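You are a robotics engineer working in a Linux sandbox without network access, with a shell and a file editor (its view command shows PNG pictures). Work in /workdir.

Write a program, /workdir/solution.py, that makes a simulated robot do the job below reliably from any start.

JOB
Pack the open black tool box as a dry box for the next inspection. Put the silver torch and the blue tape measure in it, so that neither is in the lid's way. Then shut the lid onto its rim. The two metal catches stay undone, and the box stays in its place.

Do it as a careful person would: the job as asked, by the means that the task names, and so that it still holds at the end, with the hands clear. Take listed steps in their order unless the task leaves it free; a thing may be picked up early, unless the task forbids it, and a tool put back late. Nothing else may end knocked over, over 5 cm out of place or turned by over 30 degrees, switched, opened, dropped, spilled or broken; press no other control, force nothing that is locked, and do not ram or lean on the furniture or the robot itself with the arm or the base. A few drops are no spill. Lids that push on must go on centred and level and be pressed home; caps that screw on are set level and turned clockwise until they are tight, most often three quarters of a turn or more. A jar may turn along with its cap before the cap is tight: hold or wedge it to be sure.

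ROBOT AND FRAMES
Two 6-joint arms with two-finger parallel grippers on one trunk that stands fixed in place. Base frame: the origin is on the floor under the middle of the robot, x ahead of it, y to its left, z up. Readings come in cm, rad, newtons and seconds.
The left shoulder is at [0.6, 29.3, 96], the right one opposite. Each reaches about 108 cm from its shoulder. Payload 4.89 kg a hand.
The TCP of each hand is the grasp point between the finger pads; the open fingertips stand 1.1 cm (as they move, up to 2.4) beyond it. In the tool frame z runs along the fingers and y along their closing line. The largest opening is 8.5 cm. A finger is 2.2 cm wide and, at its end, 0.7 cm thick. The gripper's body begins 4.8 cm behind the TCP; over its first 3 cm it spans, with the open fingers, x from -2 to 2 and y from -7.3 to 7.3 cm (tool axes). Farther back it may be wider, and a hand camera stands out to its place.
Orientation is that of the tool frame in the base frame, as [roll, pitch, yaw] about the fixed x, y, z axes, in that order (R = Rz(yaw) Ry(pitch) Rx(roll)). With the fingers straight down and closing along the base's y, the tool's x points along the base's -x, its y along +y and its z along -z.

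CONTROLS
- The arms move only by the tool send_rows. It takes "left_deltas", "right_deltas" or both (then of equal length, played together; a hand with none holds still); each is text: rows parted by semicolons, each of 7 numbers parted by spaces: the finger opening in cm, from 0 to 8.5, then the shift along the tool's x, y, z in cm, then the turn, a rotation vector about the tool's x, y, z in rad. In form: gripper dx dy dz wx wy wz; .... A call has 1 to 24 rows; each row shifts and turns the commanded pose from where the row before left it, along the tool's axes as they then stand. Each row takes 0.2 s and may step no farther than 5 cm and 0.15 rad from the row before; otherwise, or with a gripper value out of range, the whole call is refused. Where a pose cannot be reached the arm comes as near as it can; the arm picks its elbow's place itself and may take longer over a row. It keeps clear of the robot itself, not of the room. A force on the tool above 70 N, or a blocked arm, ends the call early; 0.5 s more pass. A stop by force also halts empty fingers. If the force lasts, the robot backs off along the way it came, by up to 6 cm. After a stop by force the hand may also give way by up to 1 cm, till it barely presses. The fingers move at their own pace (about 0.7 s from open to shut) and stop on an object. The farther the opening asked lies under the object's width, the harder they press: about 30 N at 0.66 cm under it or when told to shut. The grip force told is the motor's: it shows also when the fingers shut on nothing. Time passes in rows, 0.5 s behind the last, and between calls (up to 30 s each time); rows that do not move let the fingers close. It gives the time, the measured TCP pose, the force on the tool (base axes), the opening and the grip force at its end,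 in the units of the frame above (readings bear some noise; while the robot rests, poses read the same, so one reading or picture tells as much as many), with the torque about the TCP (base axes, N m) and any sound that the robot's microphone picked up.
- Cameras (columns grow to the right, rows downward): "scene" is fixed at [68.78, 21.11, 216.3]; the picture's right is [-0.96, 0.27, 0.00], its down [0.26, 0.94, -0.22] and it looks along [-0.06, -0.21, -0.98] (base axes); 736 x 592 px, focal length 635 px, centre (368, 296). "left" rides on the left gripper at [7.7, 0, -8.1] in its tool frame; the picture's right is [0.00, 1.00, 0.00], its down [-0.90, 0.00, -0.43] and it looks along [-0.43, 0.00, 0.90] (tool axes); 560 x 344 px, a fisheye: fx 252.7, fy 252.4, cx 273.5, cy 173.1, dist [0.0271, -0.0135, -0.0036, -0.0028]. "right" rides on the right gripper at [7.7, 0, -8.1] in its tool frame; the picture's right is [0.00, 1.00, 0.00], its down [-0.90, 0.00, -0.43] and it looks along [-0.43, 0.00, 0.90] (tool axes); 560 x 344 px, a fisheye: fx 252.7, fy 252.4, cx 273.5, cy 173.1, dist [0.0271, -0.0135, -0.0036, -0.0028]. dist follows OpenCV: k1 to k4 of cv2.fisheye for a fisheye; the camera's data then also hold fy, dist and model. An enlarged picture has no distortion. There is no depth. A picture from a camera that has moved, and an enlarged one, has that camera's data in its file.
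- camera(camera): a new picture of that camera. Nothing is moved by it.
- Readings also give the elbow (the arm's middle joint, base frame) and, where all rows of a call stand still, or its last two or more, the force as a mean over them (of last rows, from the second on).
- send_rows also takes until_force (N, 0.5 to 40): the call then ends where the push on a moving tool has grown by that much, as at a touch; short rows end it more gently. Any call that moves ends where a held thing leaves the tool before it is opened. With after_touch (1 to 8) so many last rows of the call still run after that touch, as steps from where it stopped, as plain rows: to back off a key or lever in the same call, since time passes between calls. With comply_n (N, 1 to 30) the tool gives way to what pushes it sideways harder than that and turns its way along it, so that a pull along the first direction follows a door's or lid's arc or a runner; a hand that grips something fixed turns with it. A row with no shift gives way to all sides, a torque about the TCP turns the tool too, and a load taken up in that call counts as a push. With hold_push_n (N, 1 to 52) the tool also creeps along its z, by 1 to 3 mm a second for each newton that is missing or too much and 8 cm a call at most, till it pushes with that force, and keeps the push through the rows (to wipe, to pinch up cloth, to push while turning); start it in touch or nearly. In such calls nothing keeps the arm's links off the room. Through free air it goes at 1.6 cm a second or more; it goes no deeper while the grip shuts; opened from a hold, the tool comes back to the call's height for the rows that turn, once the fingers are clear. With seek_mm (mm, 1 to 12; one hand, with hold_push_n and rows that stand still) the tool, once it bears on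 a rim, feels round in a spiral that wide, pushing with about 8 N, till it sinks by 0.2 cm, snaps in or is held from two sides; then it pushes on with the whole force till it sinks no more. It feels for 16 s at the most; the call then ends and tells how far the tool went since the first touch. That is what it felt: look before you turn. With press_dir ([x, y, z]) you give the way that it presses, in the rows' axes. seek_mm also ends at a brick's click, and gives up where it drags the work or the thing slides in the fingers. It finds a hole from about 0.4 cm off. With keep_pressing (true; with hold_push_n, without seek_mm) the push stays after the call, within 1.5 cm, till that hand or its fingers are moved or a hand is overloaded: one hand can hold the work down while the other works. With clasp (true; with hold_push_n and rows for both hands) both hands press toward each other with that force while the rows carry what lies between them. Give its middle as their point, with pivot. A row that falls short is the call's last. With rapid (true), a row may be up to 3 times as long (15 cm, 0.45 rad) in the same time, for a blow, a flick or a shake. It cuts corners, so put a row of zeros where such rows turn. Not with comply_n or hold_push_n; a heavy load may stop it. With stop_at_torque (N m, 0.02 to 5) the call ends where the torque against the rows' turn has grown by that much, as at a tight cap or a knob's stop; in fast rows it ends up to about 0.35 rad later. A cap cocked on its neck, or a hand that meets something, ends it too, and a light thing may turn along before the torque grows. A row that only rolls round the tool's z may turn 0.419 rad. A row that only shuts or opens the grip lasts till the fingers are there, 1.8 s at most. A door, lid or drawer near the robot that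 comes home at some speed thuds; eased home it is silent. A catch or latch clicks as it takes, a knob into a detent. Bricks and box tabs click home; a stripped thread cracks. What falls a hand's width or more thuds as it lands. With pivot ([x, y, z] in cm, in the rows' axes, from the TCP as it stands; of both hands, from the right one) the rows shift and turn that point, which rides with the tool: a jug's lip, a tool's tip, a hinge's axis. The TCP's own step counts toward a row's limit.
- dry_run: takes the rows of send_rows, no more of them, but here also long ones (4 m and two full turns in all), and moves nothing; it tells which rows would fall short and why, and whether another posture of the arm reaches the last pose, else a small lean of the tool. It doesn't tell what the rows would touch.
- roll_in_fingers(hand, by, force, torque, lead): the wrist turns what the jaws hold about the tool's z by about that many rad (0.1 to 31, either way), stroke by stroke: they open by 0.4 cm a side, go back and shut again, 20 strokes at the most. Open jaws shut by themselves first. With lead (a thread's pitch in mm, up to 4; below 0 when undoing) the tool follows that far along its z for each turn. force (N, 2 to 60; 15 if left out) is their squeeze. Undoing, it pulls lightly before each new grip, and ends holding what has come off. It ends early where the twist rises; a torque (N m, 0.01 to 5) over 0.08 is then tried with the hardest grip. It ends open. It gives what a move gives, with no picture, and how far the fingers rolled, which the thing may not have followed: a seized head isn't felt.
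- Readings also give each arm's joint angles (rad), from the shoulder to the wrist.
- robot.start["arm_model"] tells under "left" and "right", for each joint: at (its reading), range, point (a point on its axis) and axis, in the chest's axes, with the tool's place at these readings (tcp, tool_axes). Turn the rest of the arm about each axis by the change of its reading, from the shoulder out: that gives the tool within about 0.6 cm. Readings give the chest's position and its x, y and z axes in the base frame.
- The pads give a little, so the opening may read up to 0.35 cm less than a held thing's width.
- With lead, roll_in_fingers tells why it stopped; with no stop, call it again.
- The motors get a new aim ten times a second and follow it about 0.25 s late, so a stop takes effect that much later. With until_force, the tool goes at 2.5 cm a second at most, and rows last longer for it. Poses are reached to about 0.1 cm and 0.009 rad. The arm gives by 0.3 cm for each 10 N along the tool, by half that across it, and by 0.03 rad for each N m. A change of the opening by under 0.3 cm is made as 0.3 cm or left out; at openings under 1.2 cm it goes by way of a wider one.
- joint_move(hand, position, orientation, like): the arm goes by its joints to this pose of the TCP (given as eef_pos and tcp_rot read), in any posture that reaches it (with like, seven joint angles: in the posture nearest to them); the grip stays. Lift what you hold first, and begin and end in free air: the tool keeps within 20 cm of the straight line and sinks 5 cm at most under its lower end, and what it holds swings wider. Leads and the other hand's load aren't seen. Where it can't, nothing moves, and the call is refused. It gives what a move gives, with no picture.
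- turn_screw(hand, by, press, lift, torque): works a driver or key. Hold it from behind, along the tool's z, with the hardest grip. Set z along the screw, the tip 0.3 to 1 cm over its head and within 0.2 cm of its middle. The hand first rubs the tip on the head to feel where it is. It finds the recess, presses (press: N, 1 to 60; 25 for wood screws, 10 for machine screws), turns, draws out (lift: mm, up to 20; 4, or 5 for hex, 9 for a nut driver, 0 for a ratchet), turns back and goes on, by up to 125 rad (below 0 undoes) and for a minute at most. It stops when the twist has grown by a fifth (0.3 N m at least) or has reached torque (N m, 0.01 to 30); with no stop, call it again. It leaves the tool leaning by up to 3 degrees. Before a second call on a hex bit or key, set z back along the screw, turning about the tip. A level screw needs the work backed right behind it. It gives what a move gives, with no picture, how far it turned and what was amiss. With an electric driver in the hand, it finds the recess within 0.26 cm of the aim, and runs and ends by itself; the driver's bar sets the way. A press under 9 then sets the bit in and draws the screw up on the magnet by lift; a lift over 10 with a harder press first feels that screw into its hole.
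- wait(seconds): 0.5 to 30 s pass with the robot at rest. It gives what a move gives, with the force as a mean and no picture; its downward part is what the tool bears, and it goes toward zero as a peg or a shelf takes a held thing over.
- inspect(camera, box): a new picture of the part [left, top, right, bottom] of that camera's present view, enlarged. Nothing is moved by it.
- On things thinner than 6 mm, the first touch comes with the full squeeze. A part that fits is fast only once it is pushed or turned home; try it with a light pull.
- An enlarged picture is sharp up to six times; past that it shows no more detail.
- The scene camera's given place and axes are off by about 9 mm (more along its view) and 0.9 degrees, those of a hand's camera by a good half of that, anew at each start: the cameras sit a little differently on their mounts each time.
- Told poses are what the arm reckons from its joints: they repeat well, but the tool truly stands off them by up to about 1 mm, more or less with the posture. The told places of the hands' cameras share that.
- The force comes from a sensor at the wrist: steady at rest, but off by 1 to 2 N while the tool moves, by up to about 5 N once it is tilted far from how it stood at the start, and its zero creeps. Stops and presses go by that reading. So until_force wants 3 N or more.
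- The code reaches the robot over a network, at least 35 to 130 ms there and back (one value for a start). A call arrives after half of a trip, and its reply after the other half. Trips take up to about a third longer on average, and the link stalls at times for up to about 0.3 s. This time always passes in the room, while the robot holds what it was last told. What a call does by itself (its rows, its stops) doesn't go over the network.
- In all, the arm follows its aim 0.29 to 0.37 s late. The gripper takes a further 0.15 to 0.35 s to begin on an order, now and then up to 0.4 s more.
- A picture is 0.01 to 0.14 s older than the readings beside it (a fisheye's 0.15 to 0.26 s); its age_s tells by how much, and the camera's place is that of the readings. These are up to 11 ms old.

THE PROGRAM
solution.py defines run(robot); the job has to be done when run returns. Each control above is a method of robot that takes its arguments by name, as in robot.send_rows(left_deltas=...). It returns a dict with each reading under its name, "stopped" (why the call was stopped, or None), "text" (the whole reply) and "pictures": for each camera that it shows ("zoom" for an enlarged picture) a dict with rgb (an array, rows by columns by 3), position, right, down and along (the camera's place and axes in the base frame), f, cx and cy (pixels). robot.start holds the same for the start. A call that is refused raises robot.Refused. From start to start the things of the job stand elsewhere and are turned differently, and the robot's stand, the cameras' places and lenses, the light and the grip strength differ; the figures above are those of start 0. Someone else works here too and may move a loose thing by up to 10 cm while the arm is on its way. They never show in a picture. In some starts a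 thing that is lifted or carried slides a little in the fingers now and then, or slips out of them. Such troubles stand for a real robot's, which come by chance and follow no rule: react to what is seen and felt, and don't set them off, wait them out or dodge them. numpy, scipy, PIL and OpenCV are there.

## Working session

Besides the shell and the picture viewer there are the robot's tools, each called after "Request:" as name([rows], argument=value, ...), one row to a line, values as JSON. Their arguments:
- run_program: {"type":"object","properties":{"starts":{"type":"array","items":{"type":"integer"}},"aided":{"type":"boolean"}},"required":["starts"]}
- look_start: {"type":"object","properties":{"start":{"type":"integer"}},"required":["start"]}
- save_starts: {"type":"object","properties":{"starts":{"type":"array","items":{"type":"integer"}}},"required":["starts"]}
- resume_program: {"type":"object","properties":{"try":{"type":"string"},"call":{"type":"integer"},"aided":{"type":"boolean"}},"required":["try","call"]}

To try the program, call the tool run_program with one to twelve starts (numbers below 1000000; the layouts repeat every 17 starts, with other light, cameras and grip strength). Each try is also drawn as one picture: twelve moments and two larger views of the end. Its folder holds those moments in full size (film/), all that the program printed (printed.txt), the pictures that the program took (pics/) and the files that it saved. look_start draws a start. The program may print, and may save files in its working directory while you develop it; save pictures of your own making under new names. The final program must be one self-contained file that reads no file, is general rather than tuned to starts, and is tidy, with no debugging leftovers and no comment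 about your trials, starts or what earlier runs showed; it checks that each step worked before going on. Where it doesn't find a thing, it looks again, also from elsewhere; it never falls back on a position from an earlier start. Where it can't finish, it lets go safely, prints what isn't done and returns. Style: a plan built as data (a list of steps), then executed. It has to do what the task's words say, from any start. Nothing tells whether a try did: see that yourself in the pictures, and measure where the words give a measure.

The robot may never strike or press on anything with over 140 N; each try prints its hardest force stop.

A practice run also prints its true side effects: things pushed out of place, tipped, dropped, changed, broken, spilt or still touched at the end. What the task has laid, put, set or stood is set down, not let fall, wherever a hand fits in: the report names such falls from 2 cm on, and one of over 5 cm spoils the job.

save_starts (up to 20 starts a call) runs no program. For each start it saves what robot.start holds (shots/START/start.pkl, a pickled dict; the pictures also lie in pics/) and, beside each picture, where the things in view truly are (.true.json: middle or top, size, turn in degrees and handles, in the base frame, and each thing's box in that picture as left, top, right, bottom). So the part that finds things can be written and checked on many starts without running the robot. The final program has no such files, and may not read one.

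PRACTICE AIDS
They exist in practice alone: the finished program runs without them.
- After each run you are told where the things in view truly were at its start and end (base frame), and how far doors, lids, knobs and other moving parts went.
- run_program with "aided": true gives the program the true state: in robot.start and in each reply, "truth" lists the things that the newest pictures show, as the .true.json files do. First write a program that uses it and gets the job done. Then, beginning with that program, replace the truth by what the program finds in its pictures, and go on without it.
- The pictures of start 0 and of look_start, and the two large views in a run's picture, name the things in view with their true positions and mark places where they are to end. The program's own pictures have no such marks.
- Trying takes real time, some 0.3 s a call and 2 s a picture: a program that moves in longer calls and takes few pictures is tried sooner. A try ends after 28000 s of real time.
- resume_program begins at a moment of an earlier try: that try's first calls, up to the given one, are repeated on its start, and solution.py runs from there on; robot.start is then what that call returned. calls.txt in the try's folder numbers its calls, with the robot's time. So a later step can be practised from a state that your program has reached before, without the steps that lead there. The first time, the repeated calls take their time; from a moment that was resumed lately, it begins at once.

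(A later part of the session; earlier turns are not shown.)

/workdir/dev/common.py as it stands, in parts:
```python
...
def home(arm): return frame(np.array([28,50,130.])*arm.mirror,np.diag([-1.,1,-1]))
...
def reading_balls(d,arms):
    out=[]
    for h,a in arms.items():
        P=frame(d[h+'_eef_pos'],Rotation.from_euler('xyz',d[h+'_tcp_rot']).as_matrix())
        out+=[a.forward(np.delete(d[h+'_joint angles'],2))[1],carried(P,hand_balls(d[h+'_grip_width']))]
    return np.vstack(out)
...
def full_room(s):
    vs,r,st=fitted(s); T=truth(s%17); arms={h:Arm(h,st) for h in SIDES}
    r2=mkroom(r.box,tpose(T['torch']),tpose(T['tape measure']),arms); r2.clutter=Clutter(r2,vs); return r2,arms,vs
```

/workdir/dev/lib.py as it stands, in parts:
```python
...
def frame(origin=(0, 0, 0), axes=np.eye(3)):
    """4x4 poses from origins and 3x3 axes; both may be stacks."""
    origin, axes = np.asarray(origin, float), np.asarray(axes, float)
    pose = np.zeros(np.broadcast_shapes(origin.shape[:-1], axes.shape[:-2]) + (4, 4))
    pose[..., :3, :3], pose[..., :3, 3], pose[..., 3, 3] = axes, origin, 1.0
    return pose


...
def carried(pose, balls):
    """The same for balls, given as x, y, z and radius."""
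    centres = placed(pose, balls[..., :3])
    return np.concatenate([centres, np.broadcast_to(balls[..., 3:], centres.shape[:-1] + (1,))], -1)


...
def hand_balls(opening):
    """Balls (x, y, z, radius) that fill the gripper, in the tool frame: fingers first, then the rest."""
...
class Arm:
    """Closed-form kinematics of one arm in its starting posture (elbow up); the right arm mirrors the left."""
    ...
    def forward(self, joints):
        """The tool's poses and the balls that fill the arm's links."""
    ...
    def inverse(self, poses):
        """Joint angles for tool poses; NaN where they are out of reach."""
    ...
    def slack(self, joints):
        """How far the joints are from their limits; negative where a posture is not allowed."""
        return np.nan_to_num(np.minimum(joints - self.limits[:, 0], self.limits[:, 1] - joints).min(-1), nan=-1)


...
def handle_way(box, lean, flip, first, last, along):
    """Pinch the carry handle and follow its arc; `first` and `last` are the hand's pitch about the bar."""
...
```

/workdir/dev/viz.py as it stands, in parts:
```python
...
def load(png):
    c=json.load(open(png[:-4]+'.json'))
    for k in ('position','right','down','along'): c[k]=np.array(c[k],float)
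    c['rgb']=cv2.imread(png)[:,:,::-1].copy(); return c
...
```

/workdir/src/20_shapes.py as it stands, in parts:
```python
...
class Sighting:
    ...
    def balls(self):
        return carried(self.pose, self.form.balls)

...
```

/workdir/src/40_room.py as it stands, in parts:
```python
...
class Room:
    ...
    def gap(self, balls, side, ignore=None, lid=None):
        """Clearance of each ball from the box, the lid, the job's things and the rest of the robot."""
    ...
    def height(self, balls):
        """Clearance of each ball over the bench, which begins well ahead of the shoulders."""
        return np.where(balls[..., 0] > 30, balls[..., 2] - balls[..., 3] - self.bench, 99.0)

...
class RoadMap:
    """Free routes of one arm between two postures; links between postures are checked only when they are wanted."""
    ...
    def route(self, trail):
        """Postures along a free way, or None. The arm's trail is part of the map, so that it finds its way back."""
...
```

View /workdir/start0/pics/000_scene.png

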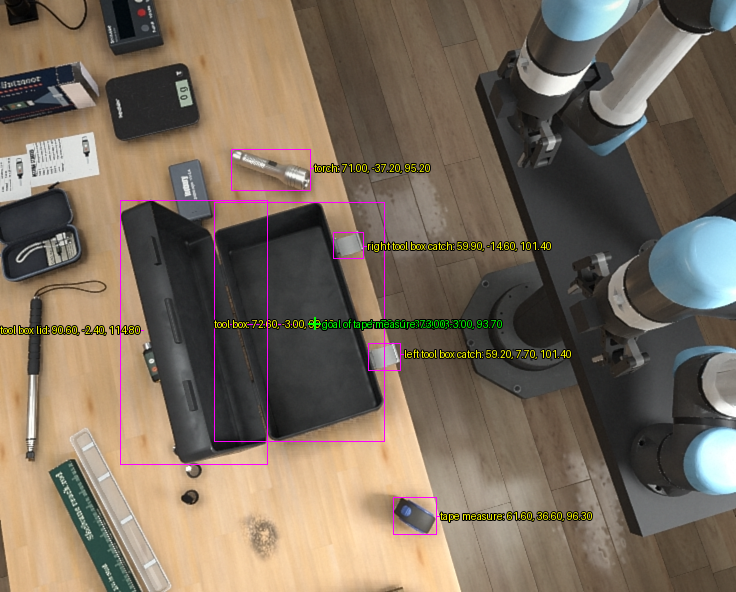

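Request:
run_program(starts=[35,38,41,44], aided=true)

```text
start 35: the program ran to its end; ended at 401 s after 166 calls; force stops 0; side effects: none; picture: runs/013_start35/film.png
truly, at the start (base frame, cm): torch middle [64.4, -51.8, 95.2], turned 121.0 degrees; tool box middle [67.5, -8.1, 99.1], turned -14.0 degrees; tape measure middle [72.2, 28.1, 96.3], turned 34.0 degrees; tool box lid middle [71.8, 9.4, 114.8], turned to 105.0 degrees (shut 0.0, open 105.0); left tool box catch middle [53.5, -18.2, 101.4], turned to 90.0 degrees (shut 0.0, open 90.0)
truly, at the end (base frame, cm): torch middle [61.8, -6.4, 95.4], turned 170.0 degrees; tool box middle [67.5, -8.1, 99.1], turned -14.0 degrees; tape measure middle [77.0, -8.2, 96.7], turned 122.0 degrees; tool box lid middle [67.5, -8.0, 109.8], turned to -0.0 degrees (shut 0.0, open 105.0)
truly, parts that move: tool box lid turns from 0 (shut) to 105 (open) degrees: 105 at the start, -0 to 105 on the way, -0 at the end; left tool box catch turns from 0 (shut) to 90 (open) degrees: 90 at the start, 90 to 90 on the way, 90 at the end; right tool box catch turns from 0 (shut) to 90 (open) degrees: 90 at the start, 90 to 90 on the way, 90 at the end; camera box dust flap turns from 0 (shut) to 140 (open) degrees: 88.8 at the start, 88.8 to 88.8 on the way, 88.8 at the end; kitchen scale tare button slides from 0 (shut) to 2 (open) mm: -0 at the start, -0 to -0 on the way, -0 at the end; recorder power button slides from 0 (shut) to 2 (open) mm: -0 at the start, -0 to -0 on the way, -0 at the end; camera box inner flap turns from 0 (shut) to 150 (open) degrees: 93 at the start, 93 to 93 on the way, 93 at the end; camera box end flap turns from 0 (shut) to 160 (open) degrees: 90 at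 the start, 90 to 90 on the way, 90 at the end
.   -0.01  0.07] force [-0.4 -0.5 -1.3] width 2.96
   torch in_box=True at [61.6 -6.8 93.4] yaw 167 score 0.75
the torch is in the box
done: put the first of the two into the box
   plan left 0.02 0.76 to [ 61.5 -28.   93. ]
   standoff: off 0.20 score 0.72
   at grip: off 0.00 score 0.60
   width 3.20 force [ 0.3 -0.1  0.8]
   [stopped] 91 stopped in row 15 (left hand): the held thing left the tool; the commanded pose is now the measured one
   [heard] 91 ['heard: thud']
the tape measure has slipped out of the fingers
   tape measure in_box=False at [74.2 28.8 93. ] yaw 36 score 0.63
   plan left 0.02 0.76 to [ 61.5 -28.   93. ]
   standoff: off 0.20 score 0.72
   at grip: off 0.00 score 0.61
   width 3.20 force [0.3 0.1 0.6]
   box check 0.77 0.77 [-0.05  0.03 -0.  ]
   [stopped] 118 stopped in row 17 (left hand): the force on the tool changed by as much as was asked; the commanded pose now lies on the row's line, as far along as the tool got
   set down off [-0.02 -0.03  0.78] force [ 0.   0.5 -2.5] width 3.2
   tape measure in_box=False at [ 61.5 -28.   93. ] yaw 120 score 0.70
   plan right 0.00 0.32 to [76.8 -8.  93.4]
   standoff: off 0.15 score 0.64
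   at grip: off 1.08 score 0.49
   width 3.20 force [ 0.7 -0.3 -0.5]
   box check 0.85 0.84 [0.01 0.01 0.  ]
   [stopped] 140 stopped in row 16 (right hand): the force on the tool changed by as much as was asked; the commanded pose now lies on the row's line, as far along as the tool got
   set down off [-0.01  0.07  0.5 ] force [-0.7 -0.9 -1.2] width 3.2
   tape measure in_box=True at [76.6 -7.8 93.4] yaw 122 score 0.70
the tape measure is in the box
done: put the second into the box
   torch in_box=True at [61.6 -6.8 93.4] yaw 167 score 0.73
   tape measure in_box=True at [76.8 -8.  93.4] yaw 122 score 0.55
done: see that both lie inside, under the rim
   lid plan right tab_way [ 0.    0.    0.96 -0.56]
   box check 0.76 0.81 [-0.04  0.11  0.  ]
   reach: None force [-1.8  0.7 -1.9] width 4.05 off [-0.   -0.01  0.04] [105.0]
   hook: None force [0.3 3.8 0.2] width 2.81 off [0.03 0.04 0.01] [104.8]
   swing: None force [-2.5  1.6 -5. ] width 7.6 off [ 0.06  0.07 -0.04] [7.4]
   land: None force [-1.9  3.7  0.4] width 7.63 off [0.02 0.02 0.12] [-0.0]
   leave: None force [-3.3  2.1 -3.1] width 7.57 off [-0.02 -0.07 -0.13] [-0.0]
   leave: None force [-1.7  2.9 -4.3] width 7.57 off [-0.01  0.09 -0.06] [-0.0]
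done: shut the lid onto its rim
0.6835443037974683
done: take the hands clear
cpu 51.4 calls 166

start 38: the program ran to its end; ended at 397 s after 177 calls; force stops 0; side effects: none; picture: runs/013_start38/film.png
truly, at the start (base frame, cm): torch middle [74.2, -49.5, 95.2], turned 83.0 degrees; tool box middle [71.8, 7.3, 99.1], turned -174.0 degrees; tape measure middle [70.8, 31.1, 96.3], turned 19.0 degrees; tool box lid middle [73.6, -10.5, 114.8], turned to 105.0 degrees (shut 0.0, open 105.0); right tool box catch middle [59.3, 19.3, 101.4], turned to 90.0 degrees (shut 0.0, open 90.0)
truly, at the end (base frame, cm): torch middle [77.7, 7.7, 95.6], turned -24.0 degrees; tool box middle [71.8, 7.3, 99.1], turned -174.0 degrees; tape measure middle [62.6, 7.8, 96.7], turned 51.0 degrees; tool box lid middle [71.8, 7.3, 109.8], turned to -0.0 degrees (shut 0.0, open 105.0)
truly, parts that move: tool box lid turns from 0 (shut) to 105 (open) degrees: 105 at the start, -0 to 105 on the way, -0 at the end; right tool box catch turns from 0 (shut) to 90 (open) degrees: 90 at the start, 90 to 90 on the way, 90 at the end; left tool box catch turns from 0 (shut) to 90 (open) degrees: 90 at the start, 90 to 90 on the way, 90 at the end; kitchen scale tare button slides from 0 (shut) to 2 (open) mm: -0 at the start, -0 to -0 on the way, -0 at the end; camera box dust flap turns from 0 (shut) to 140 (open) degrees: 88.8 at the start, 88.8 to 88.8 on the way, 88.8 at the end; camera box inner flap turns from 0 (shut) to 150 (open) degrees: 93 at the start, 93 to 93 on the way, 93 at the end; camera box end flap turns from 0 (shut) to 160 (open) degrees: 90 at the start, 90 to 90 on the way, 90 at the end; recorder power button slides from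 0 (shut) to 2 (open) mm: -0 at the start, -0 to -0 on the way, -0 at the end
e in_box=True at [63.1  8.1 93.4] yaw 51 score 0.82
the tape measure is in the box
done: put the first of the two into the box
   plan right 0.10 1.17 to [72. 28. 93.]
   standoff: off 1.85 score 0.87
   plan right 0.10 1.16 to [72. 28. 93.]
   standoff: off 0.15 score 0.87
   at grip: off 0.50 score 0.00
   width 3.00 force [ 0.4 -0.1  1.7]
   box check 0.84 0.83 [-0.02  0.01  0.  ]
   [stopped] 83 stopped in row 22 (right hand): the force on the tool changed by as much as was asked; the commanded pose now lies on the row's line, as far along as the tool got
   set down off [-0.05  0.04 -0.05] force [0.2 3.4 1. ] width 2.97
   torch in_box=False at [71.  28.2 93. ] yaw 0 score 0.81
   plan left 0.00 0.29 to [78.   7.6 93.4]
   standoff: off 0.52 score 0.81
   at grip: off 1.71 score 0.61
   width 2.97 force [0.7 0.  0.8]
   box check 0.96 0.96 [-0.03 -0.01  0.  ]
   [stopped] 105 stopped in row 19 (left hand): the force on the tool changed by as much as was asked; the commanded pose now lies on the row's line, as far along as the tool got
   set down off [ 0.02 -0.04 -0.06] force [0.8 0.1 1.3] width 2.97
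   torch in_box=True at [77.8  7.5 93.4] yaw -24 score 0.54
   torch in_box=True at [77.9  7.7 93.4] yaw -24 score 0.56
   torch in_box=True at [78.3  7.5 93.4] yaw 154 score 0.56
   torch in_box=False at [ 53.4 -21.3  93. ] yaw -92 score 0.28
   torch in_box=False at [ 41.3 -40.8  93. ] yaw -15 score 0.34
   torch in_box=False at [ 90.  -43.4  93. ] yaw 94 score 0.33
   torch in_box=False at [ 86.1 -39.4  93. ] yaw -88 score 0.34
   torch in_box=True at [78.1  7.6 93.4] yaw -24 score 0.61
the torch is in the box
done: put the second into the box
   torch in_box=True at [77.9  7.6 93.4] yaw -24 score 0.60
   tape measure in_box=True at [62.8  7.9 93.4] yaw 51 score 0.87
done: see that both lie inside, under the rim
   lid plan left tab_way [ 0.26  3.14  0.79 -0.56]
   box check 0.95 0.96 [ 0.01 -0.01  0.  ]
   reach: None force [-0.1  0.2  1.8] width 4.0 off [0.07 0.01 0.02] [105.0]
   hook: None force [-0.4 -0.7  1.1] width 2.67 off [-0.03 -0.08  0.  ] [105.0]
   swing: None force [-0.6 -0.1 -0.2] width 7.53 off [-0.01 -0.01  0.02] [8.1]
   land: None force [ 0.4 -0.4  3.1] width 7.56 off [0.04 0.06 0.08] [-0.0]
   leave: None force [-0.7 -1.1  1.1] width 7.48 off [ 0.01 -0.02 -0.03] [-0.0]
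   leave: None force [-1.1 -0.6  0.8] width 7.48 off [ 0.04 -0.01 -0.04] [-0.0]
done: shut the lid onto its rim
0.78125
done: take the hands clear
cpu 33.3 calls 177

start 41: the program ran to its end; ended at 431 s after 188 calls; force stops 0; side effects: none; picture: runs/013_start41/film.png
truly, at the start (base frame, cm): torch middle [62.7, -29.6, 95.2], turned 161.0 degrees; tool box middle [75.0, 10.3, 99.1], turned 96.0 degrees; tape measure middle [76.8, 43.7, 96.3], turned 13.0 degrees; tool box lid middle [57.1, 8.3, 114.8], turned to 105.0 degrees (shut 0.0, open 105.0)
truly, at the end (base frame, cm): torch middle [62.7, -29.6, 95.2], turned 161.0 degrees; tool box middle [75.0, 10.3, 99.1], turned 96.0 degrees; tape measure middle [76.8, 43.7, 96.3], turned 13.0 degrees; tool box lid middle [57.1, 8.3, 114.8], turned to 105.0 degrees (shut 0.0, open 105.0); practice drain pipe middle [90.2, 54.0, 99.0], turned -90.0 degrees; oak sample middle [74.0, 72.0, 94.8], turned 49.0 degrees; right tool box catch middle [86.7, 22.9, 101.4], turned to 90.0 degrees (shut 0.0, open 90.0); old joist sample middle [64.0, 80.0, 94.8], turned 25.0 degrees; pine sample middle [78.0, 82.0, 94.8], turned 19.0 degrees; moisture meter middle [93.2, 74.0, 94.2], turned -80.0 degrees
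truly, parts that move: tool box lid turns from 0 (shut) to 105 (open) degrees: 105 at the start, 105 to 105 on the way, 105 at the end; right tool box catch turns from 0 (shut) to 90 (open) degrees: 90 at the start, 90 to 90 on the way, 90 at the end; left tool box catch turns from 0 (shut) to 90 (open) degrees: 90 at the start, 90 to 90 on the way, 90 at the end; kitchen scale tare button slides from 0 (shut) to 2 (open) mm: -0 at the start, -0 to -0 on the way, -0 at the end; long carton flap turns from 0 (shut) to 150 (open) degrees: 104.9 at the start, 104.9 to 104.9 on the way, 104.9 at the end; meter power button slides from 0 (shut) to 2 (open) mm: -0 at the start, -0 to -0 on the way, -0 at the end
 0.61
   plan left 1.43 0.23 to [71.5 19.  93.4]
   standoff: off 0.20 score 0.66
   [stopped] 88 stopped in row 3 (left hand): the force on the tool changed by as much as was asked; the commanded pose now lies on the row's line, as far along as the tool got
   tape measure in_box=False at [77.  43.8 93. ] yaw 13 score 0.61
   plan left 1.43 0.23 to [71.5 19.  93.4]
   standoff: off 0.00 score 0.67
   [stopped] 103 stopped in row 3 (left hand): the force on the tool changed by as much as was asked; the commanded pose now lies on the row's line, as far along as the tool got
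   tape measure in_box=False at [77.  43.8 93. ] yaw 13 score 0.60
   plan left 1.43 0.23 to [71.5 19.  93.4]
   standoff: off 0.00 score 0.66
   [stopped] 118 stopped in row 3 (left hand): the force on the tool changed by as much as was asked; the commanded pose now lies on the row's line, as far along as the tool got
   tape measure in_box=False at [77.  43.8 93. ] yaw 13 score 0.60
   plan left 1.43 0.23 to [71.5 19.  93.4]
   standoff: off 0.20 score 0.67
   [stopped] 133 stopped in row 3 (left hand): the force on the tool changed by as much as was asked; the commanded pose now lies on the row's line, as far along as the tool got
   tape measure in_box=False at [77.  43.8 93. ] yaw 13 score 0.61
   plan left 1.43 0.23 to [71.5 19.  93.4]
   standoff: off 0.20 score 0.66
   [stopped] 148 stopped in row 3 (left hand): the force on the tool changed by as much as was asked; the commanded pose now lies on the row's line, as far along as the tool got
   tape measure in_box=False at [77.  43.8 93. ] yaw 13 score 0.62
   plan left 1.43 0.23 to [71.5 19.  93.4]
   standoff: off 0.00 score 0.67
   [stopped] 163 stopped in row 3 (left hand): the force on the tool changed by as much as was asked; the commanded pose now lies on the row's line, as far along as the tool got
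   tape measure in_box=False at [77.  43.8 93. ] yaw 13 score 0.61
   plan left 1.43 0.23 to [71.5 19.  93.4]
   standoff: off 0.00 score 0.66
   [stopped] 178 stopped in row 3 (left hand): the force on the tool changed by as much as was asked; the commanded pose now lies on the row's line, as far along as the tool got
   tape measure in_box=False at [77.  43.8 93. ] yaw 13 score 0.62
Stopped: the tape measure could not be brought into the box. Not done: put the first of the two into the box; put the second into the box; see that both lie inside, under the rim; shut the lid onto its rim; take the hands clear.
cpu 50.0 calls 188

start 44: the program ran to its end; ended at 262 s after 119 calls; force stops 0; side effects: none; picture: runs/013_start44/film.png
truly, at the start (base frame, cm): torch middle [66.8, -40.9, 95.2], turned 105.0 degrees; tool box middle [61.2, 10.3, 99.1], turned 87.0 degrees; tape measure middle [66.2, 39.1, 96.3], turned -152.0 degrees; tool box lid middle [43.3, 11.1, 114.8], turned to 105.0 degrees (shut 0.0, open 105.0)
truly, at the end (base frame, cm): torch middle [58.6, 4.5, 95.6], turned 72.0 degrees; tool box middle [61.2, 10.3, 99.1], turned 87.0 degrees; tape measure middle [61.3, 19.5, 96.7], turned -137.0 degrees; tool box lid middle [43.3, 11.1, 114.8], turned to 105.0 degrees (shut 0.0, open 105.0)
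truly, parts that move: tool box lid turns from 0 (shut) to 105 (open) degrees: 105 at the start, 105 to 105 on the way, 105 at the end; left tool box catch turns from 0 (shut) to 90 (open) degrees: 90 at the start, 90 to 90 on the way, 90 at the end; right tool box catch turns from 0 (shut) to 90 (open) degrees: 90 at the start, 90 to 90 on the way, 90 at the end; kitchen scale tare button slides from 0 (shut) to 2 (open) mm: -0 at the start, -0 to -0 on the way, -0 at the end; camera box dust flap turns from 0 (shut) to 140 (open) degrees: 88.8 at the start, 88.8 to 88.8 on the way, 88.8 at the end; recorder power button slides from 0 (shut) to 2 (open) mm: -0 at the start, -0 to -0 on the way, -0 at the end; record button slides from 0 (shut) to 2 (open) mm: -0 at the start, -0 to -0 on the way, -0 at the end; stop button slides from 0 (shut) to 2 (open) mm: -0 at the start, -0 to -0 on the way, -0 at the end
box at [60.8 10.4 92.9], 74% of its outline fits
done: find and measure the open box
   torch in_box=False at [ 66.7 -40.8  92.9] yaw 105 score 0.79
   tape measure in_box=False at [66.2 39.2 92.9] yaw -152 score 0.86
done: find the torch and the tape measure
   plan right 0.05 0.49 to [60.5  4.4 93.3]
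   standoff: off 0.35 score 0.77
   at grip: off 4.68 score 0.76
   torch in_box=False at [ 68.7 -45.4  92.9] yaw 105 score 0.83
   plan right 0.14 0.49 to [58.5  4.5 93.3]
   standoff: off 0.36 score 0.82
   at grip: off 0.30 score 0.63
   width 2.93 force [-0.5 -0.9 -0.2]
   box check 0.60 0.73 [-0.   -0.19  0.  ]
   [stopped] 73 stopped in row 18 (right hand): the force on the tool changed by as much as was asked; the commanded pose now lies on the row's line, as far along as the tool got
   set down off [ 0.06  0.03 -0.03] force [ 0.1 -1.3  0.7] width 2.93
   torch in_box=True at [58.7  4.8 93.3] yaw 71 score 0.70
the torch is in the box
done: put the first of the two into the box
   plan left 0.02 0.24 to [61.2 19.4 93.3]
   standoff: off 0.15 score 0.74
   at grip: off 0.00 score 0.79
   width 3.19 force [0.  1.1 0.5]
   box check 0.70 0.70 [0.03 0.04 0.  ]
   [stopped] 94 stopped in row 17 (left hand): the force on the tool changed by as much as was asked; the commanded pose now lies on the row's line, as far along as the tool got
   set down off [ 0.02 -0.   -0.03] force [ 0.5  1.  -1.4] width 3.19
   tape measure in_box=True at [61.2 19.4 93.3] yaw -137 score 0.84
the tape measure is in the box
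done: put the second into the box
   torch in_box=True at [58.7  5.  93.3] yaw 71 score 0.48
   torch in_box=True at [58.7  4.9 93.3] yaw 71 score 0.61
   tape measure in_box=True at [61.  19.4 93.3] yaw -137 score 0.91
done: see that both lie inside, under the rim
   lid plan left handle_way [0.   0.   0.26 0.26 2.5 ]
   lid plan left handle_way [0.   0.   0.26 0.26 2.5 ]
   lid plan left handle_way [0.   0.   0.26 0.26 2.5 ]
done: shut the lid onto its rim
0.04395604395604396
done: take the hands clear
cpu 27.4 calls 119
```

View /workdir/runs/013_start41/film.png

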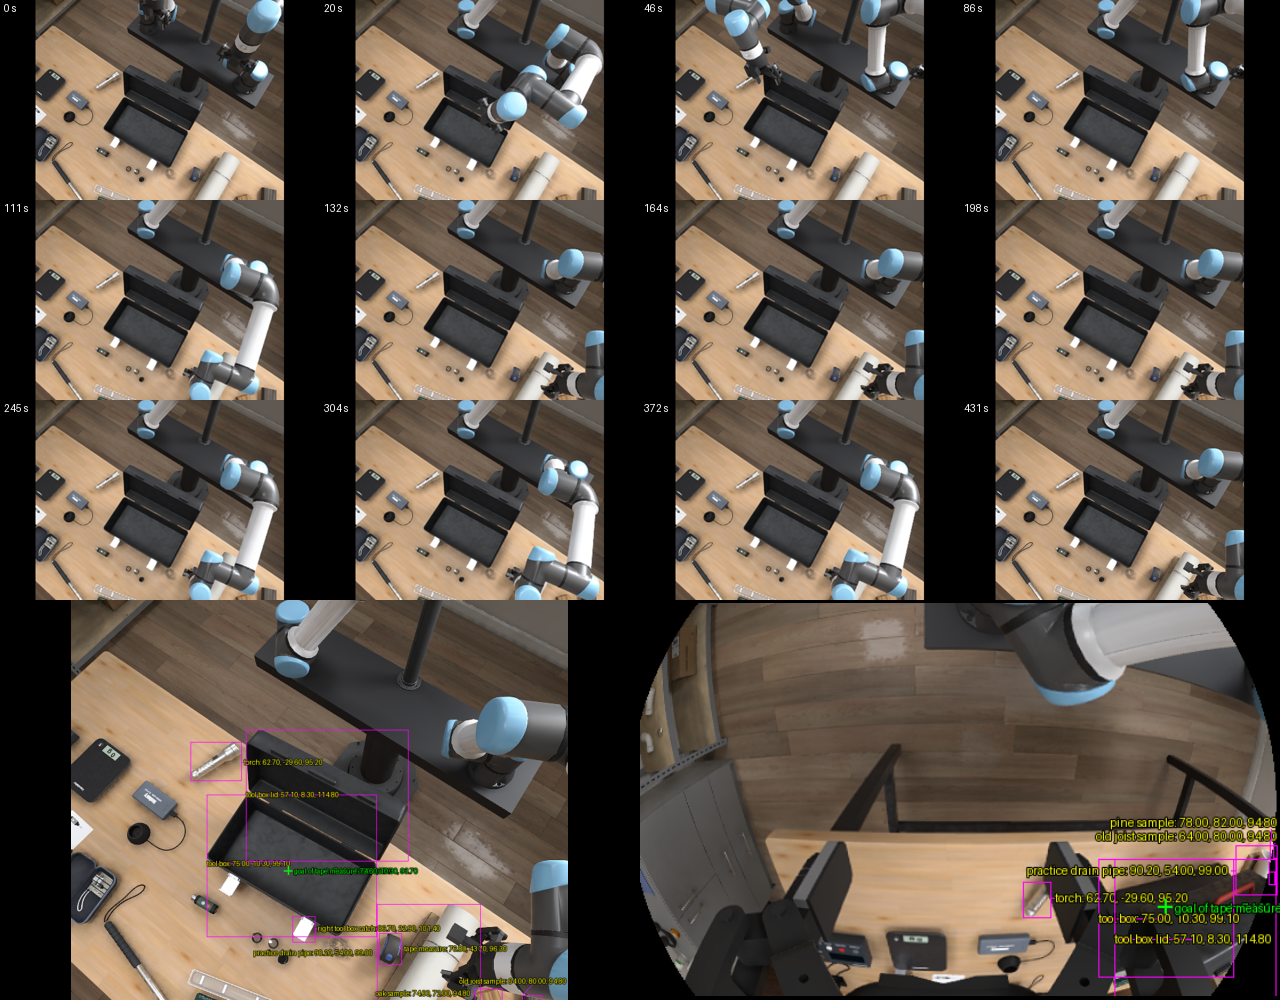

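```bash
cd /workdir; head -30 runs/013_start41/printed.txt; sed -n 50,76p runs/013_start41/calls.txt | cut -c1-220; ls runs/013_start41/pics | head -60
```

```text
box at [74.6 10.3 93. ], 83% of its outline fits
done: find and measure the open box
   torch in_box=False at [ 62.6 -29.6  93. ] yaw 161 score 0.86
   tape measure in_box=False at [76.8 43.6 93. ] yaw 13 score 0.61
done: find the torch and the tape measure
   plan left 1.42 0.23 to [71.5 19.  93.4]
   standoff: off 0.15 score 0.68
   [stopped] 43 stopped in row 3 (left hand): the force on the tool changed by as much as was asked; the commanded pose now lies on the row's line, as far along as the tool got
   tape measure in_box=False at [77.  43.6 93. ] yaw 13 score 0.58
   plan left 1.43 0.23 to [71.5 19.  93.4]
   standoff: off 0.15 score 0.68
   [stopped] 58 stopped in row 3 (left hand): the force on the tool changed by as much as was asked; the commanded pose now lies on the row's line, as far along as the tool got
   tape measure in_box=False at [76.8 43.6 93. ] yaw 13 score 0.61
   plan left 1.41 0.22 to [71.5 19.  93.4]
   standoff: off 0.25 score 0.67
   [stopped] 73 stopped in row 3 (left hand): the force on the tool changed by as much as was asked; the commanded pose now lies on the row's line, as far along as the tool got
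   tape measure in_box=False at [77.  43.8 93. ] yaw 13 score 0.61
   plan left 1.43 0.23 to [71.5 19.  93.4]
   standoff: off 0.20 score 0.66
   [stopped] 88 stopped in row 3 (left hand): the force on the tool changed by as much as was asked; the commanded pose now lies on the row's line, as far along as the tool got
   tape measure in_box=False at [77.  43.8 93. ] yaw 13 score 0.61
   plan left 1.43 0.23 to [71.5 19.  93.4]
   standoff: off 0.00 score 0.67
   [stopped] 103 stopped in row 3 (left hand): the force on the tool changed by as much as was asked; the commanded pose now lies on the row's line, as far along as the tool got
   tape measure in_box=False at [77.  43.8 93. ] yaw 13 score 0.60
   plan left 1.43 0.23 to [71.5 19.  93.4]
   standoff: off 0.00 score 0.66
   [stopped] 118 stopped in row 3 (left hand): the force on the tool changed by as much as was asked; the commanded pose now lies on the row's line, as far along as the tool got
   tape measure in_box=False at [77.  43.8 93. ] yaw 13 score 0.60
   plan left 1.43 0.23 to [71.5 19.  93.4]
50 125.8 s camera
51 131.1 s send_rows
52 132.2 s wait
53 132.3 s camera
54 137.7 s send_rows
55 139.1 s send_rows
56 140.2 s wait
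57 140.3 s camera
58 144.3 s send_rows
59 147.2 s send_rows
60 151.6 s send_rows
61 152.6 s wait
62 152.7 s camera
63 157.9 s send_rows
64 159.0 s wait
65 159.1 s camera
66 164.4 s send_rows
67 165.5 s wait
68 165.6 s camera
69 170.9 s send_rows
70 172.4 s send_rows
71 173.5 s wait
72 173.6 s camera
73 177.6 s send_rows
74 180.5 s send_rows
75 184.8 s send_rows
76 185.9 s wait
000_left.json
000_left.png
000_right.json
000_right.png
000_scene.json
000_scene.png
005_scene.json
005_scene.png
009_left.json
009_left.png
015_left.json
015_left.png
018_left.json
018_left.png
024_right.json
024_right.png
030_right.json
030_right.png
034_right.json
034_right.png
038_right.json
038_right.png
042_right.json
042_right.png
048_left.json
048_left.png
052_left.json
052_left.png
057_left.json
057_left.png
064_scene.json
064_scene.png
068_left.json
068_left.png
071_left.json
071_left.png
077_left.json
077_left.png
083_scene.json
083_scene.png
086_left.json
086_left.png
090_left.json
090_left.png
095_left.json
095_left.png
101_scene.json
101_scene.png
104_left.json
104_left.png
108_left.json
108_left.png
112_left.json
112_left.png
118_scene.json
118_scene.png
121_left.json
121_left.png
125_left.json
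125_left.png
```

```bash
cd /workdir/dev; cat > t13.py <<'E'
from common import *
st,log=pickle.load(open('/workdir/runs/013_start41/log.pkl','rb'))
def P(r,h): return frame(r[h+'_eef_pos'],Rotation.from_euler('xyz',r[h+'_tcp_rot']).as_matrix())
for i in (39,40,42,43):
    n,kw,r=log[i]
    if 'left_eef_pos' in r: print(i+1,n,P(r,'left')[:3],r['left_ft_force'],r['left_ft_torque'],r['left_grip_width'],r['left_joint angles'])
print(log[42][2]['text'])
for t in log[41][2]['truth']: print({k:t[k] for k in t if k in('name','centre','size','yaw','foot_top_z')})
r=log[42][2]; arm=Arm('left',st)
b=reading_balls(r,{'left':arm})
# pipe axis along x at y=54,z=99,r=6
d=np.hypot(b[:,1]-54,b[:,2]-99)-6-b[:,3]
for k in np.argsort(d)[:5]: print(k,b[k],d[k])
E
python3 t13.py
```

```text
40 send_rows [[ -0.94  -0.23  -0.26  76.7 ]
 [ -0.22   0.97  -0.06  43.63]
 [  0.26   0.    -0.96 106.11]] [0.3, -0.6, -0.9] [0.1, 0.07, -0.01] 6.53 [-0.215, 0.691, 0.0, 0.794, 1.218, 1.571, 0.017]
41 wait [[ -0.94  -0.23  -0.26  76.7 ]
 [ -0.22   0.97  -0.06  43.63]
 [  0.26   0.    -0.97 106.14]] [-0.2, -0.4, -0.8] [0.08, 0.01, 0.0] 6.53 [-0.215, 0.691, 0.0, 0.794, 1.22, 1.571, 0.017]
43 send_rows [[-0.95 -0.2  -0.25 76.8 ]
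 [-0.2   0.98 -0.05 43.66]
 [ 0.26  0.   -0.97 99.94]] [-0.9, -3.2, 1.4] [0.34, 0.07, 0.06] 6.53 [-0.211, 0.691, 0.0, 0.953, 1.382, 1.576, -0.009]
44 send_rows [[ -0.95  -0.21  -0.25  76.71]
 [ -0.2    0.98  -0.06  43.96]
 [  0.26  -0.01  -0.97 113.49]] [0.3, -0.5, -1.0] [0.08, 0.08, -0.02] 6.53 [-0.22, 0.74, 0.0, 0.518, 1.0, 1.566, -0.009]
time_s: 110.9
left_eef_pos: [76.8, 43.66, 99.94]
left_tcp_rot: [3.138, -0.262, -2.938]
left_ft_force: [-0.9, -3.2, 1.4]
left_ft_torque: [0.34, 0.07, 0.06]
left_grip_width: 6.53
left_gripper_force: 0.1
left_joint angles: [-0.211, 0.691, 0.0, 0.953, 1.382, 1.576, -0.009]
left_elbow: [32.59, 46.99, 128.79]
right_eef_pos: [28.02, -50.0, 129.92]
right_tcp_rot: [-3.14, 0.002, -3.138]
right_ft_force: [0.5, 0.8, 0.1]
right_ft_torque: [-0.11, 0.05, 0.0]
right_grip_width: 8.51
right_gripper_force: 0.1
right_joint angles: [-0.956, -0.572, 0.0, 1.536, 0.965, 1.571, -0.962]
right_elbow: [-6.7, -22.79, 131.7]
left joints allow a turn about the tool's z of: [2.967, -2.967]
chest position: [0.0, -0.0, 96.01]
chest axes: [[1.0, 0.0, 0.0], [0.0, 1.0, 0.0001], [0.0, -0.0001, 1.0]]
stopped in row 3 (left hand): the force on the tool changed by as much as was asked; the commanded pose now lies on the row's line, as far along as the tool got
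{'name': 'torch', 'centre': [62.7, -29.6, 95.2], 'size': [16.7, 4.4, 4.4], 'yaw': 161.0, 'foot_top_z': [93.0, 97.4]}
{'name': 'tool box', 'centre': [75.0, 10.3, 99.1], 'size': [40.0, 21.5, 12.3], 'yaw': 96.0, 'foot_top_z': [93.0, 105.3]}
{'name': 'tape measure', 'centre': [76.8, 43.7, 96.3], 'size': [7.2, 3.2, 6.7], 'yaw': 13.0, 'foot_top_z': [93.0, 99.7]}
{'name': 'tool box lid', 'centre': [57.1, 8.3, 114.8]}
{'name': 'practice drain pipe', 'centre': [90.2, 54.0, 99.0], 'size': [12.0, 62.4, 11.9], 'yaw': -90.0, 'foot_top_z': [93.0, 104.9]}
{'name': 'right tool box catch', 'centre': [86.7, 22.9, 101.4]}
{'name': 'oak sample', 'centre': [74.0, 72.0, 94.8], 'size': [8.5, 6.0, 3.6], 'yaw': 49.0, 'foot_top_z': [93.0, 96.6]}
{'name': 'mirror tip', 'centre': [95.5, 22.5, 95.2], 'size': [2.7, 2.6, 4.4], 'yaw': -113.0, 'foot_top_z': [93.0, 97.4]}
{'name': 'meter pin cover', 'centre': [94.3, 67.6, 94.2], 'size': [2.2, 4.2, 2.4], 'yaw': -80.0, 'foot_top_z': [93.1, 95.3]}
{'name': 'long carton flap', 'centre': [107.1, 44.1, 96.4]}
{'name': 'magnet tip', 'centre': [94.0, 18.0, 95.6], 'size': [2.7, 2.6, 5.3], 'yaw': -117.0, 'foot_top_z': [93.0, 98.3]}
{'name': 'moisture meter', 'centre': [93.2, 74.0, 94.2], 'size': [2.4, 5.0, 14.6], 'yaw': -80.0, 'foot_top_z': [93.0, 95.4]}
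{'name': 'hook tip', 'centre': [95.5, 13.5, 96.0], 'size': [2.7, 2.6, 5.9], 'yaw': -122.0, 'foot_top_z': [93.0, 98.9]}
{'name': 'pine sample', 'centre': [78.0, 82.0, 94.8], 'size': [8.5, 6.0, 3.6], 'yaw': 19.0, 'foot_top_z': [93.0, 96.6]}
{'name': 'old joist sample', 'centre': [64.0, 80.0, 94.8], 'size': [8.5, 6.0, 3.6], 'yaw': 25.0, 'foot_top_z': [93.0, 96.6]}
{'name': 'clear packing tray', 'centre': [108.3, 21.3, 93.7], 'size': [33.0, 3.6, 1.5], 'yaw': -73.0, 'foot_top_z': [93.0, 94.4]}
45 [ 77.2   49.41 103.02   1.  ] -0.8969154003893856
47 [ 75.87  49.14 103.39   1.  ] -0.45160552647724383
38 [76.37 47.57 99.4   0.65] -0.20861270458425418
44 [ 77.31  48.11 102.44   1.  ] -0.1781005273010825
39 [ 76.63  47.62 100.37   0.65] -0.12526630639551561
```

View /workdir/runs/013_start41/pics/057_left.png

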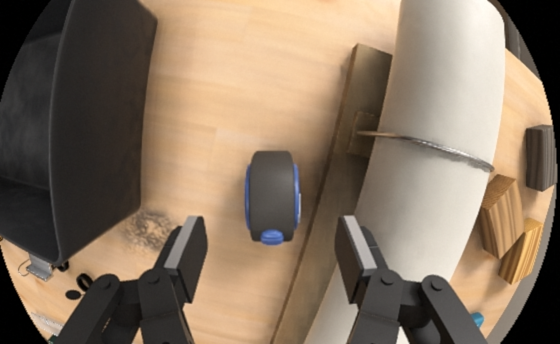

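```bash
cd /workdir/dev; cat > t14.py <<'E'
from common import *
st,log=pickle.load(open('/workdir/runs/013_start44/log.pkl','rb'))
def P(r,h): return frame(r[h+'_eef_pos'],Rotation.from_euler('xyz',r[h+'_tcp_rot']).as_matrix())
for i in range(104,len(log)):
    n,kw,r=log[i]
    if 'left_eef_pos' in r: print(i+1,n,list(kw),r['left_eef_pos'],r['right_eef_pos'],r['stopped'])
room,arms,vs=full_room(27)
room.things={}
w=handle_way(room.box,0,0,.26,.26,2.5)
g=w[0].poses[0]; print(g)
a=arms['left']; qg=a.inverse(g); q0=a.inverse(home(a)); print(qg,q0,a.slack(qg))
rm=RoadMap(room,a,q0,qg,8.5); print(rm.end_gaps)
p,l=a.forward(qg); balls=np.vstack([l,carried(p,hand_balls(8.5))]); gp=room.gap(balls,'left'); print(gp.argmin(),gp.min(),balls[gp.argmin()]); h=room.height(balls); print(h.argmin(),h.min())
t=time.time(); r=rm.route([]); print(None if r is None else len(r),time.time()-t)
E
python3 t14.py
```

```text
105 send_rows ['left_deltas'] [58.51, 2.11, 118.45] [28.0, -50.0, 130.14] None
106 wait ['seconds'] [58.52, 2.13, 118.45] [28.01, -49.97, 130.15] None
108 send_rows ['left_deltas'] [67.03, 19.55, 121.46] [28.01, -49.96, 130.15] None
109 wait ['seconds'] [67.03, 19.53, 121.46] [28.01, -49.97, 130.15] None
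111 send_rows ['left_deltas'] [66.16, 28.22, 124.65] [28.02, -49.96, 130.15] None
112 wait ['seconds'] [66.16, 28.22, 124.66] [28.0, -49.98, 130.15] None
114 send_rows ['left_deltas'] [51.02, 16.96, 137.84] [28.0, -49.96, 130.15] None
115 send_rows ['left_deltas'] [51.01, 16.95, 137.84] [28.01, -49.98, 130.15] None
116 send_rows ['left_deltas'] [51.03, 16.96, 137.83] [28.01, -49.97, 130.15] None
117 send_rows ['left_deltas'] [27.94, 50.06, 130.18] [28.01, -49.98, 130.15] None
118 wait ['seconds'] [27.95, 50.08, 130.17] [28.01, -49.97, 130.15] None
[[ -0.05   0.     1.    31.3 ]
 [ -1.    -0.    -0.05  14.19]
 [  0.    -1.     0.   113.46]
 [  0.     0.     0.     1.  ]]
[1.   0.12 2.54 4.24 2.53 1.57] [-0.96 -0.57  1.53  0.96  1.57 -0.96] 0.2190351876492218
[1.52 3.65]
20 3.6535242114323925 [  5.11  15.43 113.42   4.6 ]
39 14.833443231099452
174 1.812523365020752
```

View /workdir/runs/013_start44/film.png

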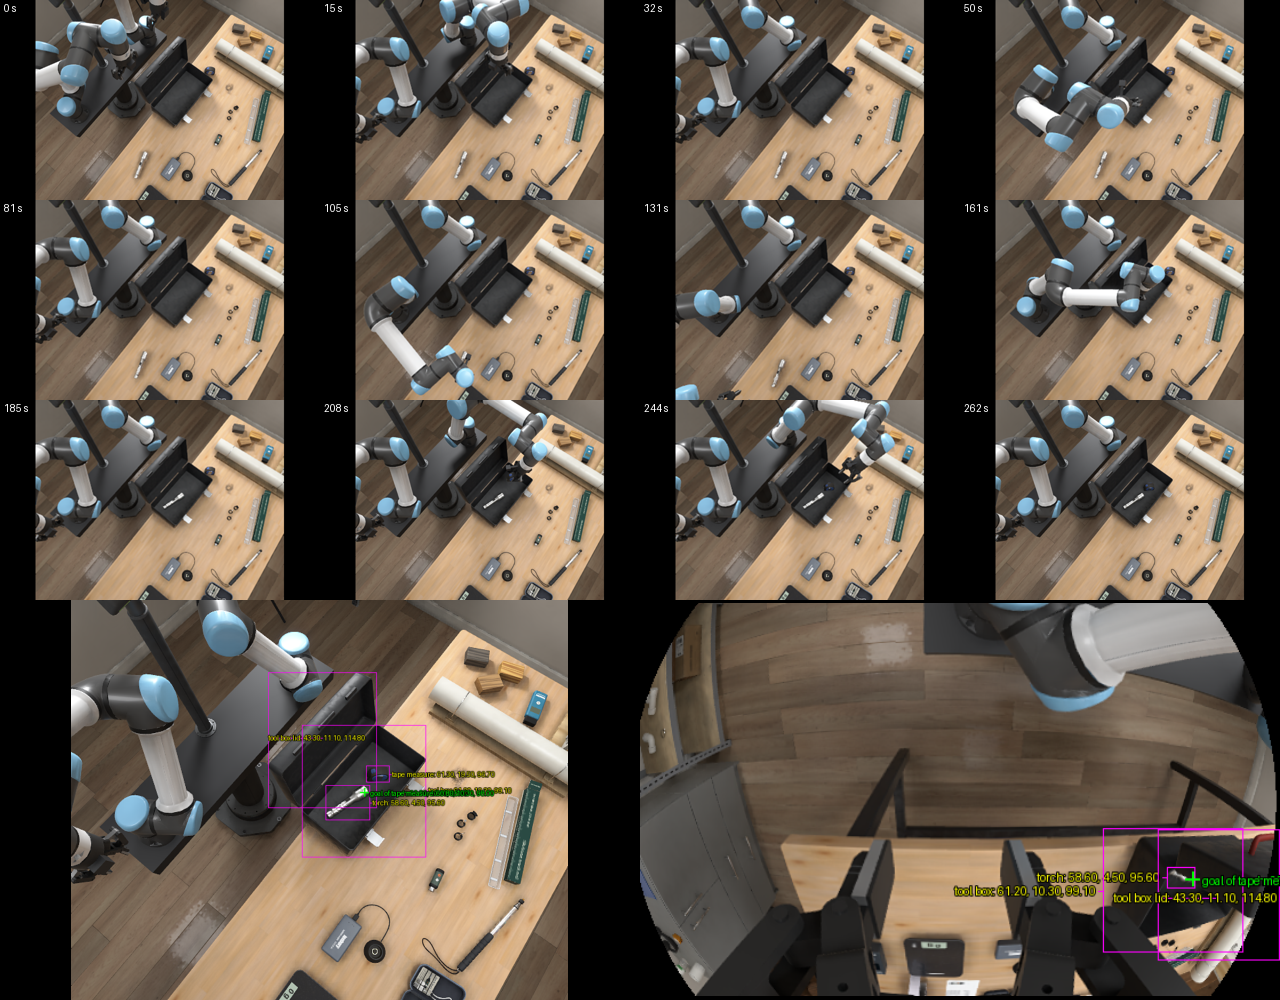

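```bash
cd /workdir/dev; cat > t15.py <<'E'
from common import *
st,log=pickle.load(open('/workdir/runs/013_start44/log.pkl','rb'))
for i in (113,114):
    n,kw,r=log[i]
    print(kw); print(r['text'])
a=Arm('left',st); print(a.limits); print(st['arm_model']['left']['range'])
E
python3 t15.py
```

```text
{'left_deltas': '5.7000 0.1273 -0.7519 0.6280 0.0016 -0.0990 0.0632; 5.7000 0.2311 -0.8124 0.4272 0.0059 -0.1012 0.0594; 5.7000 0.3054 -0.8737 0.1967 0.0101 -0.1030 0.0557; 5.7000 0.3684 -0.9183 -0.0592 0.0144 -0.1048 0.0511; 5.7000 0.4158 -0.9408 -0.3374 0.0185 -0.1066 0.0459; 5.7000 0.4451 -0.9360 -0.6386 0.0224 -0.1083 0.0397; 5.7000 0.4534 -0.8970 -0.9628 0.0261 -0.1098 0.0327; 5.7000 0.4364 -0.8164 -1.3059 0.0294 -0.1110 0.0246; 5.7000 0.3893 -0.6876 -1.6614 0.0322 -0.1119 0.0155; 5.7000 0.3110 -0.4965 -2.0298 0.0343 -0.1122 0.0053; 5.7000 0.1949 -0.2389 -2.3931 0.0354 -0.1118 -0.0060; 5.7000 0.0394 0.0979 -2.7429 0.0354 -0.1105 -0.0183; 5.7000 -0.1573 0.5212 -3.0602 0.0340 -0.1079 -0.0315; 5.7000 -0.3853 1.0008 -3.2306 0.0300 -0.1010 -0.0441; 5.7000 -0.5887 1.3899 -3.0731 0.0230 -0.0867 -0.0514; 5.7000 -0.7538 1.7222 -2.8621 0.0162 -0.0739 -0.0563; 5.7000 -0.7214 1.7344 -2.4006 0.0139 -0.0553 -0.0669; 5.7000 0.2848 0.3162 -0.9481 0.0326 -0.0032 -0.1128'}
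time_s: 253.9
left_eef_pos: [51.02, 16.96, 137.84]
left_tcp_rot: [-1.969, 1.089, -1.485]
left_ft_force: [0.5, -2.9, 1.3]
left_ft_torque: [0.11, 0.24, 0.47]
left_grip_width: 5.77
left_gripper_force: 0.1
left_joint angles: [0.661, -0.056, 0.0, 1.768, 2.899, 2.642, 0.791]
left_elbow: [3.69, 42.9, 138.42]
left hand out of reach, approached as far as the arm can: row 17 (row 17: the arm would meet the robot's body; short by 2.8 cm and 0.087 rad)
right_eef_pos: [28.0, -49.96, 130.15]
right_tcp_rot: [-3.14, -0.002, -3.136]
right_ft_force: [0.4, 0.5, 0.1]
right_ft_torque: [-0.08, 0.04, 0.01]
right_grip_width: 4.81
right_gripper_force: 0.0
right_joint angles: [-0.955, -0.569, 0.0, 1.527, 0.96, 1.574, -0.958]
right_elbow: [-6.71, -22.9, 131.81]
left joints allow a turn about the tool's z of: [2.443, 0.0]
chest position: [0.01, 0.02, 96.02]
chest axes: [[1.0, 0.0001, 0.0], [-0.0001, 1.0, -0.0001], [0.0, 0.0001, 1.0]]
{'left_deltas': '5.7000 0.1856 0.3366 -1.1532 0.0347 -0.0112 -0.1083; 5.7000 0.1213 0.4339 -1.1737 0.0337 -0.0085 -0.1088; 5.7000 0.0315 0.4931 -1.1873 0.0333 -0.0055 -0.1092; 5.7000 -0.0683 0.5378 -1.1990 0.0327 -0.0026 -0.1095; 5.7000 -0.1758 0.5666 -1.2086 0.0317 0.0002 -0.1098; 5.7000 -0.2893 0.5797 -1.2159 0.0305 0.0028 -0.1101; 5.7000 -0.4056 0.5751 -1.2208 0.0291 0.0052 -0.1104; 5.7000 -0.4756 0.7559 -1.2379 0.0272 0.0083 -0.1106; 5.7000 -0.5451 1.7523 -1.3608 0.0234 0.0152 -0.1108; 5.7000 -0.8682 1.6413 -1.4206 0.0216 0.0168 -0.1110; 5.7000 -1.1700 1.4747 -1.4739 0.0197 0.0182 -0.1111; 5.7000 -0.4375 2.1428 -1.2119 0.0026 0.0362 -0.0501; 5.7000 0.3773 3.1543 -1.0030 -0.0186 0.0569 0.0199; 5.7000 0.2497 3.1122 -1.1613 -0.0209 0.0590 0.0200; 5.7000 0.7028 3.0976 -0.9310 -0.0237 0.0426 0.0268; 5.7000 0.8577 3.0991 -0.8716 -0.0246 0.0358 0.0312; 5.7000 0.7598 3.0856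 -1.0005 -0.0249 0.0374 0.0333; 5.7000 0.0000 0.0000 -0.0000 -0.0000 0.0000 -0.0000'}
time_s: 255.0
left_eef_pos: [51.01, 16.95, 137.84]
left_tcp_rot: [-1.958, 1.082, -1.475]
left_ft_force: [0.5, -2.8, 0.9]
left_ft_torque: [0.12, 0.2, 0.46]
left_grip_width: 5.77
left_gripper_force: 0.0
left_joint angles: [0.661, -0.056, 0.0, 1.77, 2.904, 2.642, 0.794]
left_elbow: [3.69, 42.9, 138.42]
left hand out of reach, approached as far as the arm can: row 1 (row 1: the arm would meet the robot's body; short by 1.1 cm and 0.105 rad)
right_eef_pos: [28.01, -49.98, 130.15]
right_tcp_rot: [-3.14, -0.002, -3.136]
right_ft_force: [0.1, 0.3, -0.1]
right_ft_torque: [-0.06, 0.01, 0.01]
right_grip_width: 4.81
right_gripper_force: 0.0
right_joint angles: [-0.955, -0.567, 0.0, 1.527, 0.96, 1.574, -0.958]
right_elbow: [-6.71, -22.9, 131.81]
left joints allow a turn about the tool's z of: [2.443, 0.0]
chest position: [0.01, 0.01, 96.02]
chest axes: [[1.0, 0.0, 0.0], [0.0, 1.0, 0.0], [0.0, 0.0, 1.0]]
[[-2.87  2.87]
 [-1.56  1.85]
 [ 0.3   2.76]
 [-1.05  4.66]
 [ 0.3   2.84]
 [-2.95  2.95]]
[[-2.96706, 2.96706], [-1.65806, 1.95477], [0.0, 0.0], [0.03491, 2.86234], [-1.15192, 4.76475], [-2.96706, 2.96706], [-3.05433, 3.05433]]
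```

```bash
cd /workdir/dev; cat > t15.py <<'E'
from common import *
st,log=pickle.load(open('/workdir/runs/013_start44/log.pkl','rb'))
a=Arm('left',st); print(a.upper,a.fore,a.offset,a.link,a.hand)
q=np.delete(log[114][2]['left_joint angles'],2)
p,l=a.forward(q); h=carried(p,hand_balls(5.7))
D=cdist(h[:,:3],l[:17,:3])-h[:,3:]-l[:17,3]
for k in np.argsort(D.ravel())[:6]: i,j=np.unravel_index(k,D.shape); print(i,hand_balls(5.7)[i],j,D[i,j])
room,arms,vs=full_room(27)
g=room.gap(np.vstack([l,h]),'left'); print(g.argmin(),g.min())
print(l)
E
python3 t15.py; ls /workdir/runs; ls /workdir/dev
```

```text
42.49755965424657 39.19780834100944 13.393664999999999 9.993839000000001 24.19802164843295
38 [ 0.    6.38 -8.21  0.95] 14 0.9746608835256145
50 [  0.    0.  -18.    4.1] 16 1.706993691283473
43 [ 0.   4.8 -8.5  1.2] 14 2.0173317839018754
37 [ 0.    6.04 -6.7   0.95] 14 2.0187102904017475
49 [  0.    0.  -15.    4.1] 16 2.0433302015079535
51 [  0.    0.  -21.    4.1] 16 2.2022589789007467
68 3.618782061532994
[[ -3.21  31.7  112.99   6.3 ]
 [ -3.59  31.99 121.48   6.3 ]
 [ -3.96  32.28 129.96   6.3 ]
 [ -4.34  32.58 138.45   6.3 ]
 [  4.13  43.47 138.45   6.3 ]
 [ -0.16  37.94 138.45   6.3 ]
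 [  9.83  38.15 137.33   4.4 ]
 [ 12.89  35.77 136.77   4.4 ]
 [ 15.95  33.39 136.21   4.4 ]
 [ 19.02  31.01 135.65   4.4 ]
 [ 22.08  28.63 135.09   4.4 ]
 [ 25.14  26.25 134.54   4.4 ]
 [ 28.2   23.86 133.98   4.4 ]
 [ 31.27  21.48 133.42   4.4 ]
 [ 35.68  20.84 132.86   4.8 ]
 [ 33.53  18.07 132.86   4.8 ]
 [ 31.07  14.92 132.86   4.8 ]
 [ 25.95   9.54 131.     4.6 ]
 [ 26.98   8.74 134.25   4.6 ]
 [ 28.15   7.83 137.96   4.6 ]
 [ 27.69   5.96 142.49   4.6 ]
 [ 30.36   7.22 141.96   4.6 ]]
002_start9
003_start9
004_start3
005_start3
006_start10
008_start10
009_start0
009_start9
010_start17
010_start18
010_start19
010_start20
010_start21
010_start22
010_start23
010_start24
010_start25
011_start26
011_start27
011_start28
011_start29
011_start30
011_start31
011_start32
011_start33
012_start34
013_start35
013_start38
013_start41
013_start44
P.npy
build.sh
cal.py
common.py
fits.pkl
hook.py
hull.py
hull2.py
kin0.py
lib.py
mini.py
mock.py
pre.py
sheet.py
states.pkl
t1.py
t10.py
t11.py
t12.py
t13.py
t14.py
t15.py
t2.py
t3.py
t4.py
t5.py
t6.py
t7.py
t8.py
t9.py
viz.py
x1.py
```

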